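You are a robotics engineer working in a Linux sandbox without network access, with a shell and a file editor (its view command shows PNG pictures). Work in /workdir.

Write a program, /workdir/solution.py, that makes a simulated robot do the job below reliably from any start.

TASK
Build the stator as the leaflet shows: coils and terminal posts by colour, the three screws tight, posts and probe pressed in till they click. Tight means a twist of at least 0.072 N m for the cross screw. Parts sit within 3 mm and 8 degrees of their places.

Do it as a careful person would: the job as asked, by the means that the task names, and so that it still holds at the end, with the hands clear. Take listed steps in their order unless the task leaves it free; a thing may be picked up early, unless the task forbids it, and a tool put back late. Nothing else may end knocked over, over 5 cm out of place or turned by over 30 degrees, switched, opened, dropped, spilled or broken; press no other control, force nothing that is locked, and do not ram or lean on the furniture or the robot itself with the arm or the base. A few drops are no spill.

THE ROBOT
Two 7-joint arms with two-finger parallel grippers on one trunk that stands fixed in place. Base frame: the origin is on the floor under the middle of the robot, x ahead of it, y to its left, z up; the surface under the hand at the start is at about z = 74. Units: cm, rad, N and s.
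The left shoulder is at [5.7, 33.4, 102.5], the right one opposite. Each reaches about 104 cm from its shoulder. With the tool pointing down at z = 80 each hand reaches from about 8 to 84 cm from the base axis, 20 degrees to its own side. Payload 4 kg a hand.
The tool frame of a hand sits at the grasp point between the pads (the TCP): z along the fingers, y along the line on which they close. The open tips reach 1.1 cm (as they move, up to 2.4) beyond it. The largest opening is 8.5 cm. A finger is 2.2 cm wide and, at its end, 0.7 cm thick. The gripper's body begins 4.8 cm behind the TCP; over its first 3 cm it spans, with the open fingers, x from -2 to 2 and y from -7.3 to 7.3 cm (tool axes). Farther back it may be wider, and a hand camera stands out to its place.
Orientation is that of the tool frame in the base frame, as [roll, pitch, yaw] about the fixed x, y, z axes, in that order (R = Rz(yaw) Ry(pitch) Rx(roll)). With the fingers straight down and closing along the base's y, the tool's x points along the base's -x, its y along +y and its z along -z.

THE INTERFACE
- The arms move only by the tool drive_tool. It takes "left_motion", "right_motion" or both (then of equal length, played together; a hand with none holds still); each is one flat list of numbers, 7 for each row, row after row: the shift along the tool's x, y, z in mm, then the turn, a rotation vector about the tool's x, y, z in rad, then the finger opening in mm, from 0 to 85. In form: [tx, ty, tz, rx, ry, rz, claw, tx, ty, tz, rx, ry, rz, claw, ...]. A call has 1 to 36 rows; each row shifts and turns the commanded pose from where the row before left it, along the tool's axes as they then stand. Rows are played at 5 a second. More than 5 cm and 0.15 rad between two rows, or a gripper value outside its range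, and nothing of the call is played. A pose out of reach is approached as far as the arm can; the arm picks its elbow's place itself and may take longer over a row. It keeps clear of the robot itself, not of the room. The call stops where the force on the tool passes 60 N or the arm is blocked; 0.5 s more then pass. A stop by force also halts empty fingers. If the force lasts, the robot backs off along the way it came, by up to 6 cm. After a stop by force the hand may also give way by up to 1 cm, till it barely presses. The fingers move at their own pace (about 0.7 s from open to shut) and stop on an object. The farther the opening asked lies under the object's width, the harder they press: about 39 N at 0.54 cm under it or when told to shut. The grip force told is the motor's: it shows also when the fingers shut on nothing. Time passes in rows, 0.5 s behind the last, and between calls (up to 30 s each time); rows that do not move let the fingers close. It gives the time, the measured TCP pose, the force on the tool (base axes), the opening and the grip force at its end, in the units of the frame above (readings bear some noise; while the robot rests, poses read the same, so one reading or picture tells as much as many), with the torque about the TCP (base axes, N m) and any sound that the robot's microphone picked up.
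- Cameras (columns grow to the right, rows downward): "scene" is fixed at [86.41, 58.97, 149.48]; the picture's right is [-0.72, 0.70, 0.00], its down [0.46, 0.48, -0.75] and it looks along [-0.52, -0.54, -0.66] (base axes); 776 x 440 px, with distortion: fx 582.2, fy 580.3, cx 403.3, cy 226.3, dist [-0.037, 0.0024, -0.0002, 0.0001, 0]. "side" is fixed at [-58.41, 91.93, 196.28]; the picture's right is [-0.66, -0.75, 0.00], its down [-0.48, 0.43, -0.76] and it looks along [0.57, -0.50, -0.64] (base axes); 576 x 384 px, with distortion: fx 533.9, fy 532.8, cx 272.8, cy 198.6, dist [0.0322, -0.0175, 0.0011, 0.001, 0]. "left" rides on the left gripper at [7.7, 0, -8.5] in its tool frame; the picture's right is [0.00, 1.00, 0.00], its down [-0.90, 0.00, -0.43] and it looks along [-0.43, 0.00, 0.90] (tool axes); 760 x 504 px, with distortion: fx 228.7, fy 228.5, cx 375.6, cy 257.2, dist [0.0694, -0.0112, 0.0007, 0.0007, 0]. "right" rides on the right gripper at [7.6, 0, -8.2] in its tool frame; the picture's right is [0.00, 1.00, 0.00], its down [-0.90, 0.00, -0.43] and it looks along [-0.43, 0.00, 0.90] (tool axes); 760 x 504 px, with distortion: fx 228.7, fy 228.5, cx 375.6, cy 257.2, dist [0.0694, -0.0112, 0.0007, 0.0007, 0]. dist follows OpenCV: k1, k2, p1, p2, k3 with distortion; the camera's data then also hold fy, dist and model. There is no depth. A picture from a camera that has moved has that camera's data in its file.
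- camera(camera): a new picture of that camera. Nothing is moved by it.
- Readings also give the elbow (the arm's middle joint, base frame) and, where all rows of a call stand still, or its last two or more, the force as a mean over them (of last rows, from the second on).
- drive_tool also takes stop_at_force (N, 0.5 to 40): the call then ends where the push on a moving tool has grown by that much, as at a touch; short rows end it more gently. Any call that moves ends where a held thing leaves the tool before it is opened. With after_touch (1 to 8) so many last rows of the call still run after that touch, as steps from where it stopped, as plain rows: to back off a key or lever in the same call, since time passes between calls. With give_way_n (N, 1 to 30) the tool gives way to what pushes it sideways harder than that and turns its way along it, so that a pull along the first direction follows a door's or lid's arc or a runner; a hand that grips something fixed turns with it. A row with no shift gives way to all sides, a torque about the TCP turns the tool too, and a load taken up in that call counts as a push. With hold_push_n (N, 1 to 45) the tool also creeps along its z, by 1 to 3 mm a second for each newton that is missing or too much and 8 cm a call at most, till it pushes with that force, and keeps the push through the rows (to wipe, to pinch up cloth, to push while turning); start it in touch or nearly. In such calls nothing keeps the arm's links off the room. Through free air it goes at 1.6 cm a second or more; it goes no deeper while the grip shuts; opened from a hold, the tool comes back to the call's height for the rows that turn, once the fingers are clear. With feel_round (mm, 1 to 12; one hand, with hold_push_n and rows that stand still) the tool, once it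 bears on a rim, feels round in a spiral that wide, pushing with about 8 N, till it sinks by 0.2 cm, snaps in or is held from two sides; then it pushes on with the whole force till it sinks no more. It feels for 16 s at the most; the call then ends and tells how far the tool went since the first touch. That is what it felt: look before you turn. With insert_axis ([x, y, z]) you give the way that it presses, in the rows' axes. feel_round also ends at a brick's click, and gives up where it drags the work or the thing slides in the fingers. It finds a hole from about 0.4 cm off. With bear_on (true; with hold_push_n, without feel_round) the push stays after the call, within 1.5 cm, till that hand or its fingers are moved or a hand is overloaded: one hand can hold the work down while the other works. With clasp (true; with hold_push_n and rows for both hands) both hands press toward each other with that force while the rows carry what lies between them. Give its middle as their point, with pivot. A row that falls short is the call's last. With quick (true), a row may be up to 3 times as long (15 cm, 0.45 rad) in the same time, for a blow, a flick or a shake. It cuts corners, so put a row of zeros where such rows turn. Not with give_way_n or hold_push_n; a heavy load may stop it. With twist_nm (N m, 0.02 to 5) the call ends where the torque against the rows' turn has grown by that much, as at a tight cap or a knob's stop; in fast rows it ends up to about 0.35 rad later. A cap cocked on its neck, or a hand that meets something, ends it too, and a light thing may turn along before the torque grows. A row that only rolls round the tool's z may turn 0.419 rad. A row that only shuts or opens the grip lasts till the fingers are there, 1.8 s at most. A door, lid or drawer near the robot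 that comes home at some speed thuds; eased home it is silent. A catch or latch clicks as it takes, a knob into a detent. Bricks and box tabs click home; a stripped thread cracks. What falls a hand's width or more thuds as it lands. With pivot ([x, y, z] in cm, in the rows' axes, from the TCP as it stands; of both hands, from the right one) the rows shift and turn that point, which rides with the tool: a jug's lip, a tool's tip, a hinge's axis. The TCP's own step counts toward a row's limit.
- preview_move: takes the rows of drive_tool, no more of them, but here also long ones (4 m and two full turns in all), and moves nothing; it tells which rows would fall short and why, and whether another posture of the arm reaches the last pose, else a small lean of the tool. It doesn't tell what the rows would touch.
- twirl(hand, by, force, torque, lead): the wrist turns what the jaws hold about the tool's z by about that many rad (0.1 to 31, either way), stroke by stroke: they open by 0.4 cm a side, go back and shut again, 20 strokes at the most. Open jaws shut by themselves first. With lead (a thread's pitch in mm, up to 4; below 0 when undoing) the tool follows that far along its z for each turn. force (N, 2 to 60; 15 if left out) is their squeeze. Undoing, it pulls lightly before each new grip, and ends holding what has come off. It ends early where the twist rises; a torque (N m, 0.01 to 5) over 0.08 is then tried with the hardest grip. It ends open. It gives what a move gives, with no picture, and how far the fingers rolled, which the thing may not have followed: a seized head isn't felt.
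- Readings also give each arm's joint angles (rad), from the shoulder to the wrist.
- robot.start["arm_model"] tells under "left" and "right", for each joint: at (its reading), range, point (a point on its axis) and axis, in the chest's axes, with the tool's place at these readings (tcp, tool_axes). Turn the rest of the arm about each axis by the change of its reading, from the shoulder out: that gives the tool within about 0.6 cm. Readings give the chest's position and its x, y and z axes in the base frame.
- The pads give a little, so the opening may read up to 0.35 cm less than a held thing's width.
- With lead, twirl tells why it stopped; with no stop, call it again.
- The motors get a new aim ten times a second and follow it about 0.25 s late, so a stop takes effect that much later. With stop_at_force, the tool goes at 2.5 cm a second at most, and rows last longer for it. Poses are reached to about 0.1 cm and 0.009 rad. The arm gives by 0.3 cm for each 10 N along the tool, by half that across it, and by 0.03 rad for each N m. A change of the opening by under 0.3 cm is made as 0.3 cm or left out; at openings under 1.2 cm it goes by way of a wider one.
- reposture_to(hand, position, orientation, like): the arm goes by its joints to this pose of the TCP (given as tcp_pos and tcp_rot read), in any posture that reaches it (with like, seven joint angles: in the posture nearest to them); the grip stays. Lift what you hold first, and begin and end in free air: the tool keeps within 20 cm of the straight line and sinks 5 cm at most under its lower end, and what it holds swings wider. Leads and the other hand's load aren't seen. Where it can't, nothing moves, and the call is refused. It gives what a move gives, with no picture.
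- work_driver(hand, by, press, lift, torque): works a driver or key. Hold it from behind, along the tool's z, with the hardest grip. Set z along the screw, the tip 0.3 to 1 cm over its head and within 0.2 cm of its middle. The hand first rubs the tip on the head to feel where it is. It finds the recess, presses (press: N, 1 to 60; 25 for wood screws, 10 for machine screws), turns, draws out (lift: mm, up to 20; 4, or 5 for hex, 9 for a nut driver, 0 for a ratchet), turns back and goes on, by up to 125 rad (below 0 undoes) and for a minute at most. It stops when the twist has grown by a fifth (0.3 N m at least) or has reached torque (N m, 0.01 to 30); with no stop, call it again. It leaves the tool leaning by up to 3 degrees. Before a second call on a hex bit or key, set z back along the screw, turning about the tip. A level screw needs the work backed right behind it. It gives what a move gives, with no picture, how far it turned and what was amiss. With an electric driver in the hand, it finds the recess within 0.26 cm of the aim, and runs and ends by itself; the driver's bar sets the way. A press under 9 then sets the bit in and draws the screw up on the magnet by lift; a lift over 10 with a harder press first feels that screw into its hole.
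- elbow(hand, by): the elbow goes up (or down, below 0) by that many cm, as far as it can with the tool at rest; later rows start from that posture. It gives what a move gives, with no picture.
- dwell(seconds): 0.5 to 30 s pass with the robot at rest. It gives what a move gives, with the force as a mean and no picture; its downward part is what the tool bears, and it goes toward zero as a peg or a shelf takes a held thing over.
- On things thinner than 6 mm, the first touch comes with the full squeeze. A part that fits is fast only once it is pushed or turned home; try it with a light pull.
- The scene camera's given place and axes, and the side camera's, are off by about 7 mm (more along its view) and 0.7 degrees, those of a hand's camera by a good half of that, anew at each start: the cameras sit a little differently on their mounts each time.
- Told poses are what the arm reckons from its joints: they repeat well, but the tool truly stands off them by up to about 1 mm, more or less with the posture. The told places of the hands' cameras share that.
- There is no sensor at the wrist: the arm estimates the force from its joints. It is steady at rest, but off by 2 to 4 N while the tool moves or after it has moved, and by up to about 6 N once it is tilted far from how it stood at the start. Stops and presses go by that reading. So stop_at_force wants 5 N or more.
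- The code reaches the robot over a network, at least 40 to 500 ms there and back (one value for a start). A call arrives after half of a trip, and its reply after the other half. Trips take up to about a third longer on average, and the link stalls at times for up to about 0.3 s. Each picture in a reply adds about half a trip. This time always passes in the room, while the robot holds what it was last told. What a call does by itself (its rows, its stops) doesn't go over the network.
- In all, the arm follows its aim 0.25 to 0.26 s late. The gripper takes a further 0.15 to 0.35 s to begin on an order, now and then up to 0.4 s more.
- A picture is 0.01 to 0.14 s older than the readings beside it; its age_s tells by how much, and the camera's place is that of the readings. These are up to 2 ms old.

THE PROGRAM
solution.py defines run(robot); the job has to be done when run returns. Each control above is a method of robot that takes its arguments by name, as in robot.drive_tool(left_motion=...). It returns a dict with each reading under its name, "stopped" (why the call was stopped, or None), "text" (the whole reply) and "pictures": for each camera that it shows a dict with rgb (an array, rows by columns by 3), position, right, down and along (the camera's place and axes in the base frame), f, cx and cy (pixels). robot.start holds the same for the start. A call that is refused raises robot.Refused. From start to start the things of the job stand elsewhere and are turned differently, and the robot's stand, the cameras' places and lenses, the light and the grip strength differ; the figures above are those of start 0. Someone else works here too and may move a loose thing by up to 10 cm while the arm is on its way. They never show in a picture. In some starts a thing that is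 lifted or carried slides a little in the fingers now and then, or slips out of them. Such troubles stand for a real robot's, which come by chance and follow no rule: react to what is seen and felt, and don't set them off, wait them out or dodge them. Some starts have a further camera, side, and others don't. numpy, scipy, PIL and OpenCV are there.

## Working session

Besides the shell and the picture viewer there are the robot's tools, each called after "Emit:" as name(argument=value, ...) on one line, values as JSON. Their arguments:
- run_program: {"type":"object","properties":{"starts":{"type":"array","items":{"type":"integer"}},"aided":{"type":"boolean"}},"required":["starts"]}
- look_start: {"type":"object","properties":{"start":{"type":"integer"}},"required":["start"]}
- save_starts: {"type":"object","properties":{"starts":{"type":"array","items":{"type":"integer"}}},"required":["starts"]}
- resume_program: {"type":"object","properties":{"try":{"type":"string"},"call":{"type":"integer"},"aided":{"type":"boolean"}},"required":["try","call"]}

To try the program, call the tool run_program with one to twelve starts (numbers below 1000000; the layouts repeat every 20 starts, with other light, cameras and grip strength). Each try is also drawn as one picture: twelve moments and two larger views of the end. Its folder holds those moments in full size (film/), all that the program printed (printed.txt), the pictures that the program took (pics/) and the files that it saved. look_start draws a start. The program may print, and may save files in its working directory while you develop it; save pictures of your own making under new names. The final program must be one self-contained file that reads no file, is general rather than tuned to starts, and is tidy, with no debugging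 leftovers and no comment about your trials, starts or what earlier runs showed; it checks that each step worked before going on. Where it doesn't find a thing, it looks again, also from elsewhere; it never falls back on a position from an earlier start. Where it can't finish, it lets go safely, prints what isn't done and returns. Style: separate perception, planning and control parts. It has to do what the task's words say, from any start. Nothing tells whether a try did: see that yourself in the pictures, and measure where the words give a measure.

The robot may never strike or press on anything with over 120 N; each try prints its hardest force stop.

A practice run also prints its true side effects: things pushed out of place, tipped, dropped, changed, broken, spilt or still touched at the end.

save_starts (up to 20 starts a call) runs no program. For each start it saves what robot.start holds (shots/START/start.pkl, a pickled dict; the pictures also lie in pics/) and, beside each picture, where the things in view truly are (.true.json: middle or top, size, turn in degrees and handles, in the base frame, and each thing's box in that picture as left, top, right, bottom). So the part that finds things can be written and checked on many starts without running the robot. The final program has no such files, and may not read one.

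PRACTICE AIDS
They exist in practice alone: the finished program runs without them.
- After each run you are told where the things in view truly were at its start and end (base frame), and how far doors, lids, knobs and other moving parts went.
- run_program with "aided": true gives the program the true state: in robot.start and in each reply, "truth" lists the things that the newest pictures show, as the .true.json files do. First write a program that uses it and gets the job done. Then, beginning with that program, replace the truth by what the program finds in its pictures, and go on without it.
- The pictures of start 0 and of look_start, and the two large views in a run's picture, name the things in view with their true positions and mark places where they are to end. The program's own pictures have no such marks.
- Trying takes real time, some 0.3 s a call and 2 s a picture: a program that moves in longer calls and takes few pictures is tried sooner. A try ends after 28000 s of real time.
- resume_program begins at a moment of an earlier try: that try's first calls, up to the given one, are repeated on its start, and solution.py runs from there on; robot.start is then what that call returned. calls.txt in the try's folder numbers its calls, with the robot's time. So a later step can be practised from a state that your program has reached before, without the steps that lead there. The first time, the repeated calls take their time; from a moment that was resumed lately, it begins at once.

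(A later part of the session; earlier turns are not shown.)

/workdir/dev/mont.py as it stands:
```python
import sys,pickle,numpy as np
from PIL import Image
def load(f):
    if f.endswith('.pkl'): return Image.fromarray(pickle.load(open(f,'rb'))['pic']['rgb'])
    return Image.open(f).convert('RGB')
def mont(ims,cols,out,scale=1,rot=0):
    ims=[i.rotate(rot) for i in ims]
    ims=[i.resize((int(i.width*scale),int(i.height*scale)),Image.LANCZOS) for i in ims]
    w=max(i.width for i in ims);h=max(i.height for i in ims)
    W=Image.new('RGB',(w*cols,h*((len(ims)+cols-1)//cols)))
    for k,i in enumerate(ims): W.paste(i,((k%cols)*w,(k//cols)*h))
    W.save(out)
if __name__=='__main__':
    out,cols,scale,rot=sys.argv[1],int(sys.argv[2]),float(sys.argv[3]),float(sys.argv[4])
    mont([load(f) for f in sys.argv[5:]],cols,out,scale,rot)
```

```bash
cd /workdir && cat src/44_handler.py src/50_job.py
```

```text
class Handler:
    """Takes things up, passes them from hand to hand and sets them down."""

    def __init__(self, lookout):
        self.lookout, self.mover, self.rig, self.scene = lookout, lookout.mover, lookout.rig, lookout.scene
        self.homes, self.meeting = {}, None

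    def plan_transfer(self, things, goals, into=None):
        """The best way to bring one of some things to one of some goals, by either arm, or None."""
        plans = []
        for arm, thing in itertools.product(self.rig.arms, things):
            picks = plan_picks(arm, self.mover.planner(arm, thing), thing, any_grasps(thing, arm.kinematics.shoulder))
            plans.append(plan_placing(picks[:12], self.mover.planner(arm, into or thing), goals))
        return self.mover.handiest(plans)

    def spare_poses(self, thing, by_head):
        """Poses for a thing on free bench, where both arms reach well and have room."""
        spots = self.scene.free_spots(thing.kind.pattern.size + 2)
        reach = np.max([distance(spots, arm.kinematics.shoulder) for arm in self.rig.arms], 0)
        room = room_from(self.scene.solids(), spots + 4 * UP)
        costs = 3 * ramp(np.abs(reach - 52), 6, 30) + ramp(room, 14, 3) + 0.01 * distance(spots, thing.middle)
        return [upright(*spot, yaw) @ resting(thing.kind, by_head) for spot in spots[np.argsort(costs)[:12:3]]
                for yaw in np.arange(6) * np.pi / 3]

    def pick(self, plan):
        """Takes a thing up. Gives False, with the hand empty, if it isn't as it was planned to be."""
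        arm, thing, grasp = plan.arm, plan.thing, plan.grasp
        planned = thing.pose @ grasp.tool
        arm.grip(grasp.opening)
        self.mover.send(arm, raised(planned, HOVER), plan.first)
        if not self.lookout.confirm(arm.look(), thing):
            note("NOT THERE", thing.kind.name, thing.middle)
            return False
        tool = thing.pose @ grasp.tool
        length, angle = apart(planned, tool)
        note("pick", thing.kind.name, arm.name, thing.middle, round(thing.score, 2), np.round([length, angle, grasp.width, grasp.cost], 2))
        if length > 2 or angle > 0.3 or not plan_picks(arm, self.mover.planner(arm, thing), thing, [grasp]):
            return False
        self.homes.setdefault(thing.kind, thing.pose)
        self.take(arm, thing, grasp)
        self.scene.things.remove(thing)
        arm.rise(HOVER)
        return True

    def take(self, arm, thing, grasp):
        """Goes down to a thing from above it and grips it."""
        tool = thing.pose @ grasp.tool
        arm.glide(raised(tool, HOVER - 1))
        if grasp.low:
            height = arm.touch(tool, 0.8, -0.7)
        else:
            if not arm.glide(tool, 1.0, stop_at_force=9)["stopped"]:
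                arm.settle(tool)
            height = arm.pose[2, 3] - tool[2, 3]
        gripped = height < 0.35 and arm.close_on(grasp.width)
        note("gripped", gripped, round(height, 2), arm.gap, arm.force)
        if not gripped:
            arm.grip(grasp.opening)
            arm.rise(HOVER - height)
            raise Setback(f"the {thing.kind.name} couldn't be gripped")
        offset = (inverse(raised(tool, height * grasp.low)) @ arm.pose)[:3, 3]
        arm.load = Thing(thing.kind, shift(-offset[0], 0, -offset[2]) @ inverse(grasp.tool))

    @staticmethod
    def let_go(arm, play):
        arm.load = None
        arm.grip(arm.gap + play)

    def put_down(self, arm, poses):
        """Sets the load down on the bench in the best of some poses. Tells whether any is in reach."""
        stance = plan_stance(arm, self.mover.planner(arm), [arm.tool_for(pose) for pose in poses], arm.gap + 1, HOVER)
        if not np.isfinite(stance.cost):
            return False
        self.mover.go_over(stance, HOVER)
        height = arm.touch(stance.tool, 1.2, -0.6)
        note("put down", round(height, 2), arm.held.middle)
        if height > 0.9:
            arm.rise(HOVER - height)
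            raise Setback(f"something is in the way of the {arm.load.kind.name}")
        thing, by_head = Thing(arm.load.kind, stance.tool @ arm.load.pose, views=4), arm.holds_head
        self.let_go(arm, 1.1)
        arm.rise(HOVER)
        if by_head:
            self.lookout.follow(thing)
        else:
            self.scene.things.append(thing)
        return True

    def set_aside(self, arm):
        """Lays the load down on free bench."""
        if arm.load.kind is SCREWDRIVER and arm.holds_head:
            arm = self.pass_back(arm)
        if not self.put_down(arm, self.spare_poses(arm.held, arm.holds_head)):
            raise Setback(f"there is no room for the {arm.load.kind.name}")

    def restage(self, things):
        """Moves one of some things to where both hands can get at it."""
        plan = cheapest(self.plan_transfer([thing], self.spare_poses(thing, thing.kind.peg and thing.stands))
                        for thing in things)
        if not plan:
            self.lookout.confirm(self.lookout.look_at(things[0].middle, 10), things[0])
            raise Setback(f"no hand can get at the {things[0].kind.name}")
        if self.pick(plan):
            self.set_aside(plan.arm)

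    def free_hands(self):
        """Draws the hands up out of whatever they were at, and empties them."""
        for arm in self.rig.arms:
            if arm.pose[2, 2] < -0.5 and arm.pose[2, 3] < 103:
                arm.rise(4)
        for arm in self.rig.arms:
            if arm.load:
                self.set_aside(arm)

    def take_by_head(self, kind, holds):
        """Gets a peg into a hand by one of some (arm, head grasp), and gives that arm.

        A lying peg is stood up by the other hand; one that lies awkwardly is first laid elsewhere.
        """
        if not holds:
            raise Setback(f"no hand reaches the place for the {kind.name}")
        bearable = min(head.cost for _, head in holds) + 3
        for _ in range(8):
            things = self.lookout.find(kind)
            options = [(pick, head) for thing in things for arm, head in holds
                       for pick in self.plan_first_grip(thing, arm, head)[:1]]
            plan, head = min(options, key=lambda option: option[0].cost, default=(None, None))
            if not plan or plan.cost > bearable:
                self.restage(things)
                bearable = np.inf
            elif self.pick(plan):
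                return plan.arm if plan.thing.stands else self.pass_on(plan.arm, head)
        raise Setback(f"the {kind.name} couldn't be picked up")

    def plan_first_grip(self, thing, arm, head):
        """The picks by which a peg can come into a head grasp of an arm."""
        if thing.stands:
            return plan_picks(arm, self.mover.planner(arm, thing), thing, spun(head))
        grasps = [replace(grasp, cost=grasp.cost + head.cost)
                  for grasp in waist_grasps(thing, arm.other.kinematics.shoulder)]
        return plan_picks(arm.other, self.mover.planner(arm.other, thing), thing, grasps)

    def meeting_spots(self):
        """Places in the air, with a cost for being high, near the housing or off the bench."""
        spots = np.array([(x, y, self.scene.bench + z) for x in (32, 41, 50) for y in (-22, -11, 0, 11, 22)
                          for z in (11, 16, 21)])
        risk = ramp(distance(spots, self.scene.housing.middle), 20, 10) + ramp(self.scene.on_bench(spots, 9), 0.8, 0.3)
        return np.c_[spots, 1.5 * risk + 0.04 * (spots[:, 2] - self.scene.bench)]

    def pass_on(self, giver, head):
        """Stands a peg up and lets the other hand take it by the head. Gives that arm."""
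        taker, kind = giver.other, giver.load.kind
        waist = Grasp(inverse(giver.load.pose), giver.gap, giver.gap + 1.4)
        meeting = self.meeting = plan_meeting(giver, self.mover.planner(giver), taker, self.mover.planner(taker),
                                              kind, waist, head, self.meeting_spots())
        if not meeting:
            raise Setback("the hands find no place to meet")
        self.mover.go_over(meeting.level, 0)
        taker.grip(head.opening)
        self.mover.travel(taker, raised(meeting.above.tool, HOVER), meeting.above.posture)
        if kind is not SCREWDRIVER:
            self.lookout.check_load(giver)
        self.hand_over(giver, taker, head, giver.held.pose @ inverse(meeting.pose) @ meeting.above.tool)
        return taker

    def pass_back(self, giver):
        """Undoes the last handover. Gives the arm that then holds the peg by its waist."""
        taker, meeting = giver.other, self.meeting
        self.mover.send(giver, giver.tool_for(meeting.pose), meeting.above.posture)
        giver.settle(giver.tool_for(meeting.pose))
        taker.grip(meeting.waist.opening)
        waiting = meeting.level.tool @ shift(z=-BACK_OFF)
        self.mover.travel(taker, waiting, taker.kinematics.solve(waiting, meeting.level.posture)[0][0])
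        self.hand_over(giver, taker, meeting.waist, meeting.level.tool)
        return taker

    def hand_over(self, giver, taker, grasp, tool):
        """The taker, which waits short of a tool pose, goes there and takes the giver's load by a grasp."""
        waiting = taker.pose
        taker.glide(tool @ shift(z=-BACK_OFF), 1.5)
        met = taker.glide(tool, 0.6, stop_at_force=7)["stopped"]
        if not met:
            taker.settle(tool)
        pose = inverse(taker.pose) @ giver.held.pose
        if met or not taker.close_on(grasp.width):
            note("HANDOVER FAILED", met, taker.gap)
            taker.grip(grasp.opening)
            taker.glide(waiting, 1.5)
            raise Setback("the handover failed")
        note("taker gap", taker.gap, taker.force, giver.force)
        pose[1, 3] = 0
        back_off = HOVER if giver.holds_head else BACK_OFF
        taker.load = Thing(giver.load.kind, pose)
        self.let_go(giver, 1.2)
        giver.glide(giver.pose @ shift(z=-back_off), 1.5)


# ======================================================================================
# The job
# ======================================================================================

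TRIES = 8
PRESS_FORCES = (20, 28, 36, 45)
TIGHT, THREAD_TURN, THREAD_LENGTH = 0.15, 38.0, 0.5


def nudge(count):
    """Nothing at the first try, then small shifts to all sides."""
    return shift(*polar(0.13 * min(count, 1), 2.4 * count))


class Job:
    """The leaflet's steps. Each can be begun anew after a setback."""

    def __init__(self, robot):
        self.rig, self.scene = Rig(robot), Scene()
        self.mover = Mover(self.rig, self.scene)
        self.lookout = Lookout(self.mover)
        self.handler = Handler(self.lookout)
        self.pegs, self.clicks_before, self.turned = {}, {}, Counter()

    def steps(self):
        steps = [("finding the parts", self.lookout.survey)]
        steps += [(f"{colour} coil {k}", partial(self.fit_coil, colour)) for colour in POCKETS for k in (1, 2)]
        steps.append(("ring", self.fit_ring))
        steps += [(f"screw {k}", partial(self.fit_screw, hole)) for k, hole in enumerate(SCREW_HOLES, 1)]
        steps += [(f"tightening screw {k}", partial(self.tighten, hole)) for k, hole in enumerate(SCREW_HOLES, 1)]
        steps.append(("putting the screwdriver back", self.put_back_driver))
        return steps + [(hole.kind.name, partial(self.fit_till_click, hole)) for hole in CLICK_HOLES]

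    def attempt(self, name, work):
        """Tells whether a step gets done within its tries."""
        for _ in range(TRIES):
            try:
                work()
                return True
            except Setback as setback:
                print(f"{name}: {setback}")
                note("SETBACK", name, setback)
                self.recover(setback)
                if isinstance(setback, Missing):
                    break
        return False

    def recover(self, setback):
        """Empties the hands and looks at what may have changed."""
        lost = None
        for _ in range(4):
            lost = setback.thing if isinstance(setback, Lost) else lost
            try:
                self.handler.free_hands()
                if lost:
                    self.lookout.follow(lost)
                if self.scene.loose(HOUSING):
                    self.lookout.review_housing()
                return
            except Setback as another:
                note("SETBACK in recovery", another)
                setback = another

    def finish(self):
        """Lets go of what is still held, low over the bench if there's no better way, and clears the hands."""
        for arm in self.rig.arms:
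            with contextlib.suppress(Setback):
                if arm.load:
                    arm.glide(raised(arm.pose, self.scene.bench - arm.pose[2, 3]), 0.5, stop_at_force=6)
                    self.handler.let_go(arm, 1.5)
                    arm.rise(HOVER)
        for arm in self.rig.arms:
            with contextlib.suppress(Setback):
                self.mover.park(arm)

    # ---- Coils and ring ----

    def fit_coil(self, colour):
        seats = [upright(0, 0, COIL_SEAT, angle) for angle in POCKETS[colour]]
        free = [seat for seat in seats if not any(np.allclose(seat, part.pose) for part in self.scene.fitted)]
        self.set_in(COILS[colour], free, self.lower_coil)

    def fit_ring(self):
        self.set_in(RING, [shift(z=PILLAR_TOP)], self.lower_ring)

    def bring(self, kind, seats):
        """Holds a part above one of its seats. One that has toppled or is out of the way is set up anew first."""
        for _ in range(8):
            things, housing = self.lookout.find(kind), self.scene.housing
            goals = [housing.pose @ seat for seat in seats]
            plan = self.handler.plan_transfer([thing for thing in things if thing.stands], goals, housing)
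            if not plan:
                self.handler.restage(things)
            elif self.handler.pick(plan):
                self.mover.send(plan.arm, raised(plan.arm.tool_for(goals[plan.goal]), HOVER), plan.last)
                return plan
        raise Setback(f"the {kind.name} couldn't be picked up")

    def set_in(self, kind, seats, lower):
        """Lowers a part into a seat and sees that it lies there; if not, it is lifted and tried again."""
        plan = self.bring(kind, seats)
        arm, seat = plan.arm, seats[plan.goal]
        for count in range(7):
            self.lookout.check_housing(self.lookout.check_load(arm))
            pose = self.scene.housing.pose @ seat
            above = raised(arm.tool_for(pose), HOVER)
            if lower(arm, pose @ nudge(count)):
                self.handler.let_go(arm, 0.5)
                arm.glide(raised(arm.pose, above[2, 3] - arm.pose[2, 3]), 2.0)
                found = self.lookout.check_seat(arm, kind, seat)
                if found is None:
                    self.scene.fitted.append(Thing(kind, seat))
                    return
                grasp = replace(plan.grasp, opening=plan.grasp.width + 0.8)
                arm.grip(grasp.opening)
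                self.mover.send(arm, raised(found @ grasp.tool, HOVER))
                self.handler.take(arm, Thing(kind, found), grasp)
            arm.rise(above[2, 3] - arm.pose[2, 3])
        raise Setback(f"the {kind.name} won't go into its place")

    @staticmethod
    def lower_coil(arm, pose):
        """Tells whether it gets into its pocket. A fingertip may meet the next coil; then it falls the last bit."""
        entry, tool = arm.tool_for(pose @ shift(x=-0.1)), arm.tool_for(pose @ shift(x=0.03))
        arm.glide(raised(entry, HOVER - 1))
        arm.settle(raised(entry, HOVER - 1))
        arm.glide(raised(entry, 1.75), 0.5, stop_at_force=8)
        note("entered", (arm.pose - entry)[:3, 3], arm.force)
        if arm.pose[2, 3] - tool[2, 3] > 2.05:
            return False
        arm.glide(raised(tool, 1.7), 0.3, stop_at_force=8)
        arm.glide(raised(tool, -0.3), 0.3, stop_at_force=7)
        note("lowered", (arm.pose - tool)[:3, 3], arm.force)
        return True

    @staticmethod
    def lower_ring(arm, pose):
        """Tells whether it gets down over the coils' pins."""
        height = arm.touch(arm.tool_for(pose), 1.5, -0.3)
        note("lowered", (arm.pose - arm.tool_for(pose))[:3, 3], arm.force)
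        return height < 0.5

    # ---- Screws, posts and probe ----

    def insert(self, hole):
        """Stands a peg in its hole."""
        peg, holds = hole.kind.peg, []
        hover = max(hole.depth, peg.length - peg.neck) + 2
        for arm, lean in itertools.product(self.rig.arms, rad([0, 8, -8, 16, -16])):
            head = head_grasp(peg, lean)
            tools = [self.scene.seat(hole) @ grasp.tool for grasp in spun(head)]
            cost = head.cost + plan_stance(arm, self.mover.planner(arm), tools, head.width + 0.6, hover).cost
            holds += [(arm, replace(head, cost=cost))] if np.isfinite(cost) else []
        arm = self.handler.take_by_head(hole.kind, holds)
        tools = [self.scene.seat(hole) @ grasp.tool for grasp in spun(Grasp(inverse(arm.load.pose), 0, 0), 24)]
        self.mover.go_over(plan_stance(arm, self.mover.planner(arm), tools, arm.gap + 0.6, hover), hover)
        self.clicks_before[hole] = self.rig.clicks
        for count in range(4):
            self.lookout.check_housing(self.lookout.check_load(arm))
            seat = self.scene.seat(hole) @ nudge(count)
            tool = arm.tool_for(along(UP, seat[:3, 3], arm.held.pose[:3, 0]))
            height = arm.touch(tool, hole.depth + 0.5, -0.3)
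            note("inserted", (arm.pose - tool)[:3, 3], arm.force)
            if height > hole.depth - 0.4:
                arm.push(8, 3, feel_round=4)
                height = arm.pose[2, 3] - tool[2, 3]
                note("felt", (arm.pose - tool)[:3, 3], arm.force)
            if height < hole.depth - 0.4:
                self.pegs[hole] = Thing(hole.kind, inverse(self.scene.housing.pose) @ self.scene.seat(hole))
                self.scene.fitted.append(self.pegs[hole])
                self.handler.let_go(arm, 0.6)
                arm.rise(hover - height)
                return
            arm.rise(hover - height)
        raise Setback(f"the {peg.name} won't go into its hole")

    def finger_on(self, hole):
        """Sets shut fingertips on the head of a peg, which is first put into its hole. Gives the arm."""
        if hole not in self.pegs:
            self.insert(hole)
        top, proud = apply(self.scene.seat(hole), hole.kind.peg.length * UP), 0.15
        stance = self.mover.handiest(plan_poke(arm, self.mover.planner(arm), top + proud * UP, fingertip(0) * UP, 0,
                                               hole.depth + 2) for arm in self.rig.arms)
        self.mover.go_over(stance, hole.depth + 2)
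        stance.arm.grip(0)
        height = stance.arm.touch(stance.tool, hole.depth + 0.3, -0.9) + proud
        note("head at", hole.kind.name, round(height, 2), stance.arm.force, round(stance.cost, 2))
        if height < -0.6:
            self.scene.fitted.remove(self.pegs.pop(hole))
            raise Lost(Thing(hole.kind, self.scene.seat(hole)))
        return stance.arm

    def fit_screw(self, hole):
        self.finger_on(hole).rise(3)

    def fit_till_click(self, hole):
        arm = self.finger_on(hole)
        for force in PRESS_FORCES:
            if self.rig.clicks == self.clicks_before[hole]:
                z = arm.pose[:3, 3]
                arm.push(force, 12, give_way_n=2)
                note("pushed", force, arm.pose[:3, 3] - z, arm.force)
        arm.rise(3)
        if self.rig.clicks == self.clicks_before[hole]:
            raise Setback(f"the {hole.kind.name} didn't click")

    # ---- The screwdriver ----

    def head_of(self, hole):
        """The top of a screw, as far as it has been driven."""
        sunk = THREAD_LENGTH * min(self.turned[hole] / THREAD_TURN, 1)
        return apply(self.scene.seat(hole), (SCREW.length - sunk) * UP)

    def take_driver(self, holes):
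        """Gets the driver into the hand that can hold it most upright over some screws."""
        head, holds = head_grasp(DRIVER, 0), []
        for arm in self.rig.arms:
            cost = max(plan_poke(arm, self.mover.planner(arm), self.head_of(hole), inverse(head.tool)[:3, 3],
                                 head.width, 2.5).cost for hole in holes)
            holds += [(arm, replace(head, cost=cost))] if np.isfinite(cost) else []
        return self.handler.take_by_head(SCREWDRIVER, holds)

    def gauge_driver(self, arm):
        """Finds the driver's tip: its depth by touching the bench, and its offset by sight."""
        spots = self.scene.free_spots(5)
        costs = distance(spots, arm.pose[:3, 3]) + 3 * np.maximum(distance(spots, arm.kinematics.shoulder) - 62, 0)
        for spot in spots[np.argsort(costs)[:60:12]]:
            stance = plan_poke(arm, self.mover.planner(arm), spot, arm.load.pose[:3, 3], arm.gap, 3)
            if np.isfinite(stance.cost):
                self.mover.go_over(stance, 3)
                height = arm.touch(stance.tool, 1.5, -1.5)
                arm.rise(3)
                if abs(height) < 1.3:
                    arm.load.pose = shift(z=height) @ arm.load.pose
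                found = bit_in_view(arm.look(), arm.load.pose)
                note("bit", round(height, 2), round(found.share, 2), found.pose[:3, 3])
                if abs(height) < 1.3 and found.share > 0.65:
                    arm.load.pose = found.pose
                    note_truth(self.rig, arm.held)
                    return
        raise Setback("the screwdriver's tip can't be made out")

    def set_driver_on(self, arm, hole):
        """Holds the driver's tip just over a screw's head."""
        tip = arm.load.pose[:3, 3]
        stance = plan_poke(arm, self.mover.planner(arm), self.head_of(hole), tip, arm.gap, 2.5)
        self.mover.go_over(stance, 2.5)
        self.lookout.check_housing(arm.look().behind(arm.held.solids))
        tool = shift(*(self.head_of(hole) + 0.6 * UP - apply(stance.tool, tip))) @ stance.tool
        arm.glide(tool, 1.0)
        arm.settle(tool)
        note("aim", arm.held.pose[:3, 3], "lean", round(np.degrees(angle_between(arm.pose[:3, 2], -UP)), 1), arm.joints)
        note_truth(self.rig, Thing(SCREWS, self.scene.seat(hole)))

    def drive_screw(self, arm, hole):
        """Tells whether the screw has been run down and has twice in a row resisted the twist."""
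        resisted = 0
        for _ in range(8):
            reply = self.rig.call("work_driver", hand=arm.name, by=60, press=10, lift=4, torque=TIGHT)
            self.turned[hole] += reply.get("turned") or 0
            resisted = resisted + 1 if "twist" in (reply["stopped"] or "") else 0
            if resisted == 2 or reply["stopped"] and not resisted:
                break
        arm.rise(2)
        return resisted == 2 and self.turned[hole] > 0.6 * THREAD_TURN

    def tighten(self, hole):
        holders = [arm for arm in self.rig.arms if arm.load]
        arm = holders[0] if holders else self.take_driver(SCREW_HOLES[SCREW_HOLES.index(hole):])
        for _ in range(4):
            self.gauge_driver(arm)
            self.set_driver_on(arm, hole)
            if self.drive_screw(arm, hole):
                return
        raise Setback("the screw doesn't get tight")

    def put_back_driver(self):
        home = Thing(SCREWDRIVER, self.handler.homes[SCREWDRIVER])
        for arm in [arm for arm in self.rig.arms if arm.load]:
            taker = self.handler.pass_back(arm)
            if not self.handler.put_down(taker, [home.pose]):
                self.handler.set_aside(taker)
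        for _ in range(6):
            driver = self.lookout.find(SCREWDRIVER)[0]
            if not self.lookout.confirm(self.lookout.look_at(driver.middle, 14), driver):
                continue
            length, angle = apart(driver.pose, home.pose)
            note("driver home", round(length, 2), round(angle, 2))
            if distance(driver.middle, home.middle) < 2.5 and angle < 0.25:
                return
            plan = self.handler.plan_transfer([driver], [home.pose])
            if not plan:
                self.handler.restage([driver])
            elif self.handler.pick(plan) and not self.handler.put_down(plan.arm, [home.pose]):
                self.handler.set_aside(plan.arm)
        raise Setback("the screwdriver isn't back in its place")


def run(robot):
    job = Job(robot)
    steps = job.steps()
    steps = restore(job, steps)
    while steps and job.attempt(*steps[0]):
        steps.pop(0)
        checkpoint(job, steps)
    job.finish()
    print("Not done: " + ", ".join(name for name, _ in steps) if steps else "The stator is built.")
```

```bash
cd /workdir && cat dev/hooks.py dev/build.py dev/lib.py; ls dev dev/exp; ls runs | tail -30
```

```text
import pickle as _pickle
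np.set_printoptions(precision=2, suppress=True, linewidth=200)
_count = [0, 0, 0.0]
_log = open("log.txt", "w", buffering=1)
def note(*a): print(f"[{_count[1]} t={_count[2]:.0f} v{_count[0]}]", *a, file=_log)
_call = Rig.call
def _logged(self, control, **arguments):
    try:
        reply = _call(self, control, **arguments)
    except Refusal as e:
        note(f"   {control} REFUSED {e}", arguments.get("hand"), np.array(arguments.get("like", [])))
        raise
    except Lost as e:
        _count[1] += 1; note("   LOST in", control, e.thing.kind.name, e.thing.middle, [a.gap for a in self.arms])
        raise
    _count[1] += 1; _count[2] = reply.get("clock") or _count[2]
    self.last = reply
    extra = [l for l in reply["text"].splitlines() if l.strip() and not re.match(r"(clock|left_|right_|chest|(left|right) joints allow)", l)]
    extra = [l for l in extra if not reply["stopped"] or reply["stopped"] not in l]
    if control != "camera" and (reply["stopped"] or extra):
        note(f"   {control}: {str(reply['stopped']).split('; the commanded')[0]} | {' '.join(extra)[:420]}")
    return reply
Rig.call = _logged
_look = Arm.look
def _saving(self):
    view = _look(self)
    _count[0] += 1
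    r = self.rig.last
    pic = dict(r["pictures"][self.name])
    pic["rgb"] = cv2.imencode(".png", pic["rgb"])[1]
    hands = [(view.tool, view.gap), (self.other.pose, self.other.gap)]
    _pickle.dump(dict(pic=pic, hands=hands, error=self.mount.error.copy(), gains=self.mount.gains, truth=r.get("truth"), arm=self.name, joints=[a.joints for a in self.rig.arms], call=_count[1]), open(f"v{_count[0]:03d}.pkl", "wb"))
    return view
Arm.look = _saving
_KINDS = {k.name: k for k in [LEAFLET, *BIG_TO_SMALL]}
_STATE = None
def _plain(t): return t and {**t.__dict__, "kind": t.kind.name}
def _thing(d): return d and Thing(**{**d, "kind": _KINDS[d["kind"]]})
_HOLES = SCREW_HOLES + CLICK_HOLES
def note_truth(rig, thing):
    ts = [t for t in rig.last.get("truth") or [] if thing.kind.name.split()[-1] in t["name"] and distance(t["centre"], thing.middle) < 3]
    if ts:
        t = min(ts, key=lambda t: np.linalg.norm(t["centre"] - thing.middle))
        note("   truth", t["name"], np.array(t["centre"]) - thing.middle, "tilt", t["tilt"])
def checkpoint(job, steps=()):
    sc, h = job.scene, job.handler
    m = h.meeting and {**h.meeting.__dict__, **{k: {**getattr(h.meeting, k).__dict__} for k in ("waist", "level", "head", "above")}}
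    for k in ("level", "above") if m else (): m[k]["arm"] = m[k]["arm"].name
    state = dict(things=[_plain(t) for t in sc.things], fitted=[_plain(t) for t in sc.fitted], bare=np.packbits(sc.bare), bench=sc.bench, count=_count[:],
                 arms=[dict(error=a.mount.error, gains=a.mount.gains, readings=a.mount.readings[-8:], load=_plain(a.load), claw=a.claw) for a in job.rig.arms],
                 left=len(steps), pegs={_HOLES.index(k): sc.fitted.index(v) for k, v in job.pegs.items()}, turned={_HOLES.index(k): v for k, v in job.turned.items()},
                 homes={k.name: v for k, v in h.homes.items()}, meeting=m)
    _pickle.dump(state, open(f"cp_{_count[1]}.pkl", "wb"))
    note("CHECKPOINT next:", steps[0][0] if steps else "-")
def restore(job, steps):
    if not _STATE: return steps
    import base64, zlib
    state = _pickle.loads(zlib.decompress(base64.b64decode(_STATE))); sc = job.scene
    sc.things, sc.fitted = [[_thing(d) for d in state[k]] for k in ("things", "fitted")]
    sc.bare = np.unpackbits(state["bare"])[:sc.bare.size].reshape(sc.bare.shape).astype(bool); sc.bench = state["bench"]
    _count[1:] = state["count"][1:]
    for a, d in zip(job.rig.arms, state["arms"]):
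        a.mount.error, a.mount.gains, a.mount.readings, a.load, a.claw = d["error"], d["gains"], d["readings"], _thing(d["load"]), d["claw"]
    job.pegs = {_HOLES[k]: sc.fitted[v] for k, v in state.get("pegs", {}).items()}
    job.turned.update({_HOLES[k]: v for k, v in state.get("turned", {}).items()})
    job.handler.homes = {_KINDS[k]: v for k, v in state.get("homes", {}).items()}
    m = state.get("meeting")
    if m:
        for k in ("level", "above"): m[k] = Stance(**{**m[k], "arm": getattr(job.rig, m[k]["arm"])})
        job.handler.meeting = Meeting(**{**m, "waist": Grasp(**m["waist"]), "head": Grasp(**m["head"])})
    return steps[len(steps) - state.get("left", len(steps) - len(sc.fitted) - 1):]
"""build.py dev [extra.py ...] [cp=runs/X/cp_N.pkl] | final: writes solution.py"""
import sys,glob,base64,zlib
mode=sys.argv[1]
files=sorted(glob.glob('/workdir/src/*.py'))
if mode=='dev': files+=['/workdir/dev/hooks.py']+[a for a in sys.argv[2:] if a.endswith('.py')]
text=''.join(open(f).read() for f in files)
for a in sys.argv[2:]:
    if a.startswith('cp='): text+='_STATE = %r\n'%base64.b64encode(zlib.compress(open(a[3:],'rb').read()))
compile(text,'solution.py','exec')
open('/workdir/solution.py','w').write(text)
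print(len(text.splitlines()),'lines')
import glob,pickle,json,sys,time
sys.path.insert(0,'/workdir/dev')
for _f in sorted(glob.glob('/workdir/src/*.py')): exec(compile(open(_f).read(),_f,'exec'),globals())
from PIL import Image
from mont import mont
np.set_printoptions(precision=3,suppress=True,linewidth=170)
def ld(f): return pickle.load(open(f,'rb'))
def start_view(s,n):
    st=ld(f'/workdir/shots/{s}/start.pkl')
    tool=frame(Rotation.from_euler('xyz',st[n+'_tcp_rot']).as_matrix(),st[n+'_tcp_pos'])
    return View(st['pictures'][n],tool,st[n+'_finger_gap'],Mount())
def start_truth(s):
    seen={}
    for f in sorted(glob.glob(f'/workdir/shots/{s}/pics/*.true.json')):
        for t in json.load(open(f))['things']: seen[(t['name'],tuple(t['centre']))]=t
    return list(seen.values())
def old_view(f,mount):
    d=ld(f); return View(d['pic'],frame(d['R'],d['p']),d['gap'],mount)
def overlay(view,points,size=500,pad=10,window=None,colours=None,r=1.2):
    """points: list of arrays of world points"""
    uvs=[view.project(p) for p in points]
    if window is None:
        al=np.concatenate(uvs); lo=al.min(0)-pad;hi=al.max(0)+pad
    else: lo,hi=np.array(window[:2],float),np.array(window[2:],float)
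    s=size/max(hi-lo); wh=np.ceil((hi-lo)*s).astype(int) if window is not None else (size,size)
    if window is None: lo=(lo+hi)/2-size/s/2
    im=cv2.warpAffine(np.clip(view.image,0,255).astype(np.uint8),np.array([[s,0,-lo[0]*s],[0,s,-lo[1]*s]]),tuple(map(int,wh)),flags=cv2.INTER_CUBIC)
    cols=colours or [(255,0,255),(0,255,255),(255,128,0),(0,0,0),(255,255,255),(255,0,0),(0,0,255)]
    for k,uv in enumerate(uvs):
        for p in (uv-lo)*s:
            if np.abs(p).max()<5000: cv2.circle(im,(int(p[0]*16),int(p[1]*16)),int(r*16),cols[k%len(cols)],-1,cv2.LINE_AA,4)
    return Image.fromarray(im)
def outline_points(view,outline,pose):
    e=outline(apply(inverse(pose),view.eye));p=apply(pose,e.points);return p[view.sees(p)]
def pattern_points(pattern,pose): return [apply(pose,p) for _,p in pattern.marks]
def run_dir(n): return sorted(glob.glob(f'/workdir/runs/{n:03d}_*'))[0] if isinstance(n,int) else n
def saved_view(run,k,error=None):
    d=ld(f'{run_dir(run)}/v{k:03d}.pkl');pic=dict(d['pic']);pic['rgb']=cv2.imdecode(pic['rgb'],1)
    m=Mount();m.gains=d.get('gains',m.gains);m.error=d['error'] if error is None else np.array(error,float)
    v=View(pic,*d["hands"][0],m).behind(placed(d["hands"][1][0],hand_solids(d["hands"][1][1])));v.hands=d["hands"];v.truth=d['truth'];v.arm=d['arm'];return v
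def crop(v,window=(230,120,530,380),size=450): return overlay(v,[],size,window=window)
SURVEYS={int(d.split('start')[1]):d for d in glob.glob('/workdir/runs/02[01]_start*')}
SURVEYS.update({7:'/workdir/runs/023_start7',14:'/workdir/runs/023_start14'})
def survey(s,calibrated=True):
    vs=[saved_view(SURVEYS[s],k) for k in range(1,9)]
    for g in (vs[:4],vs[4:]):
        m=Mount()
        for v in g: v.mount=m
        if calibrated:
            calibrate_colours(g);calibrate_by_pads(g[::2])
    return vs
def all_truth(vs):
    return list({(t['name'],tuple(t['centre'])):t for v in vs for t in v.truth}.values())
def scatter(groups,title,size=330,lim=(0,1,0,1)):
    im=np.full((size,size,3),255,np.uint8)
    for t in np.linspace(0,1,11):
        cv2.line(im,(int(t*(size-1)),0),(int(t*(size-1)),size),(225,225,225));cv2.line(im,(0,int(t*(size-1))),(size,int(t*(size-1))),(225,225,225))
    for pts,c in groups:
        for x,y in pts: cv2.circle(im,(int((x-lim[0])/(lim[1]-lim[0])*(size-1)),int((1-(y-lim[2])/(lim[3]-lim[2]))*(size-1))),2,c,-1)
    cv2.putText(im,title,(5,15),0,.5,(0,0,0));cv2.rectangle(im,(0,0),(size-1,size-1),(0,0,0));return Image.fromarray(im)
dev:
base0.py
build.py
cam0.py
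dry.py
ed.py
exp
fake.py
hooks.py
lib.py
meas.py
meas2.py
mont.py
summ.py
t1.py
t10.py
t11.py
t12.py
t13.py
t14.py
t15.py
t16.py
t17.py
t18.py
t19.py
t2.py
t20.py
t21.py
t22.py
t23.py
t24.py
t25.py
t26.py
t27.py
t3.py
t4.py
t5.py
t6.py
t7.py
t8.py
t9.py

dev/exp:
base.py
e1.py
e10.py
e11.py
e12.py
e2.py
e3.py
e4.py
e5.py
e6.py
e7.py
e8.py
e9.py
023_start19
023_start2
023_start3
023_start4
023_start5
023_start6
023_start7
024_start0
024_start1
024_start7
025_start0
026_start0
027_start0
028_start0
029_start0
030_start0
031_start0
032_start0
033_start0
034_start0
035_start0
035_start1
035_start14
035_start16
035_start18
035_start19
035_start2
035_start5
035_start6
035_start7
```

```bash
cd /workdir && grep -h -A3 "pick screw " runs/035_start7/log.txt | grep -E "pick screw |gripped" | cut -c1-150 | head -44; echo; grep -h -B1 "felt" runs/035_start*/log.txt | cut -c1-330 | head -30
```

```text
[280 t=478 v49] pick screw right [ 61.8  -21.07  74.33] 0.86 [0.21 0.02 0.42 1.07]
[286 t=489 v49] gripped True -0.06 0.4 [0.4 0.  0.8]
[295 t=506 v52] pick screw right [52.85 -9.14 74.33] 0.94 [0.11 0.03 0.42 1.14]
[301 t=516 v52] gripped False -0.07 0.0 [ 1.9  0.5 -0.8]
[303 t=519 v52] SETBACK screw 1 the screw couldn't be gripped
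[309 t=527 v54] pick screw right [ 50.43 -19.21  74.33] 0.88 [9.03 2.85 0.42 1.14]
[312 t=531 v55] pick screw right [ 50.61 -19.    74.33] 0.89 [0.29 0.02 0.42 1.14]
[316 t=539 v55] gripped True -0.07 0.4 [ 1.4 -0.5 -0.1]
[348 t=596 v60] pick screw right [ 62.26 -18.64  74.33] 0.84 [3.62 3.12 0.42 1.06]
[355 t=615 v62] pick screw left [60.38 -6.09 74.33] 0.89 [0.25 0.01 0.42 1.15]
[361 t=626 v62] gripped False -0.12 0.0 [-0.2 -0.7  5.2]
[363 t=629 v62] SETBACK screw 1 the screw couldn't be gripped
[369 t=637 v64] pick screw left [60.42 -5.74 74.33] 0.84 [0.2  0.18 0.42 1.15]
[373 t=646 v64] gripped True -0.11 0.4 [-0.5  1.1  0.6]
[404 t=712 v67] pick screw right [51.5  -1.43 74.33] 0.98 [0.13 0.05 0.86 0.  ]
[408 t=721 v67] gripped True -0.08 0.87 [ 1.3 -1.   0.7]
[419 t=738 v68] pick screw right [ 39.94 -10.98  74.33] 0.86 [0.05 0.02 0.42 1.14]
[425 t=748 v68] gripped True -0.06 0.4 [ 1.  -0.4 -1.1]
[461 t=824 v72] pick screw right [ 62.27 -20.17  74.33] 0.77 [0.07 0.02 0.42 1.08]
[467 t=834 v72] gripped False -0.08 0.0 [ 1.1  0.3 -1.1]
[469 t=837 v72] SETBACK screw 3 the screw couldn't be gripped
[475 t=844 v74] pick screw right [ 62.26 -20.17  74.33] 0.78 [0.02 0.01 0.42 1.12]
[480 t=854 v74] gripped False -0.06 0.0 [-0.3  0.7 -1.3]
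[482 t=857 v74] SETBACK screw 3 the screw couldn't be gripped
[488 t=864 v76] pick screw right [ 62.24 -20.15  74.33] 0.76 [0.02 0.01 0.42 1.12]
[494 t=874 v76] gripped False -0.07 0.0 [ 0.9 -0.5 -0.7]
[496 t=877 v76] SETBACK screw 3 the screw couldn't be gripped
[502 t=885 v78] pick screw right [ 62.25 -20.16  74.33] 0.76 [0.01 0.   0.42 1.12]
[506 t=894 v78] gripped False -0.08 0.0 [0.  0.4 0.6]
[508 t=896 v78] SETBACK screw 3 the screw couldn't be gripped
[514 t=904 v80] pick screw right [ 62.27 -20.18  74.33] 0.75 [0.03 0.   0.42 1.12]
[518 t=913 v80] gripped False -0.08 0.0 [ 1.   0.6 -0.7]
[520 t=916 v80] SETBACK screw 3 the screw couldn't be gripped
[526 t=923 v82] pick screw right [ 62.18 -20.12  74.33] 0.75 [0.24 0.12 0.42 1.12]
[532 t=934 v82] gripped False -0.07 0.0 [ 0.7 -0.4  0.5]
[534 t=937 v82] SETBACK screw 3 the screw couldn't be gripped
[540 t=944 v84] pick screw right [ 62.19 -20.16  74.33] 0.74 [0.08 0.05 0.42 1.12]
[546 t=955 v84] gripped False -0.07 0.0 [ 0.7  0.4 -1.7]
[548 t=958 v84] SETBACK screw 3 the screw couldn't be gripped
[554 t=966 v86] pick screw right [ 62.17 -20.1   74.33] 0.76 [0.13 0.07 0.42 1.12]
[560 t=976 v86] gripped False -0.06 0.0 [ 0.   0.2 -0.1]
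[562 t=979 v86] SETBACK screw 3 the screw couldn't be gripped

[700 t=2302 v85]    drive_tool: stopped in row 3 (left hand): it sank and bears again, or is held from two sides | the left tool went since the first touch: [-0.17, 0.03, -0.74]
[700 t=2302 v85] felt [-0.2  -0.01 -0.12] [ 3.2 -0.5  1.8]
--
[910 t=2698 v107]    drive_tool: stopped in row 3 (left hand): it sank and bears again, or is held from two sides | the left tool went since the first touch: [-0.06, 0.01, -0.64]
[910 t=2698 v107] felt [-0.03 -0.   -0.02] [-0.8 -0.6 -0.7]
--
[987 t=2844 v113]    drive_tool: stopped in row 3 (left hand): it sank and bears again, or is held from two sides | the left tool went since the first touch: [-0.09, 0.11, 0.01]
[987 t=2844 v113] felt [-0.15  0.16  0.14] [ 1.3 -2.6 -0.8]
--
[1024 t=2917 v116]    drive_tool: stopped in row 3 (left hand): it sank and bears again, or is held from two sides | the left tool went since the first touch: [0.03, 0.02, -0.58]
[1024 t=2917 v116] felt [ 0.08 -0.01  1.14] [ 0.5 -0.5  0. ]
--
[371 t=779 v63]    drive_tool: stopped in row 3 (left hand): it sank and bears again, or is held from two sides | the left tool went since the first touch: [-0.42, -0.3, -0.83]
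[371 t=779 v63] felt [-0.37 -0.33 -0.07] [ 0.6 -1.3  0.3]
--
[270 t=643 v45]    drive_tool: stopped in row 3 (left hand): it sank and bears again, or is held from two sides | the left tool went since the first touch: [-0.15, 0.17, -0.75]
[270 t=643 v45] felt [-0.17  0.14 -0.05] [1.  2.  0.7]
--
[817 t=2944 v102]    drive_tool: stopped in row 3 (left hand): it sank and bears again, or is held from two sides | the left tool went since the first touch: [-0.07, -0.05, -0.6]
[817 t=2944 v102] felt [-0.1  -0.05  0.22] [1.  2.1 0.1]
--
[857 t=3036 v105]    drive_tool: stopped in row 3 (left hand): it sank and bears again, or is held from two sides | the left tool went since the first touch: [-0.09, -0.04, -0.64]
[857 t=3036 v105] felt [-0.07 -0.04  0.13] [1.5 2.6 1.7]
--
[958 t=3263 v116]    drive_tool: stopped in row 3 (left hand): it sank and bears again, or is held from two sides | the left tool went since the first touch: [0.27, -0.55, -1.79]
[958 t=3263 v116] felt [ 0.3  -0.48  0.43] [ 1.3  2.9 -0.4]
--
[284 t=590 v47]    drive_tool: stopped in row 3 (left hand): it sank and bears again, or is held from two sides | the left tool went since the first touch: [-0.23, 0.13, -1.08]
[284 t=590 v47] felt [-0.24  0.06 -0.06] [1.5 1.2 1.3]
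```

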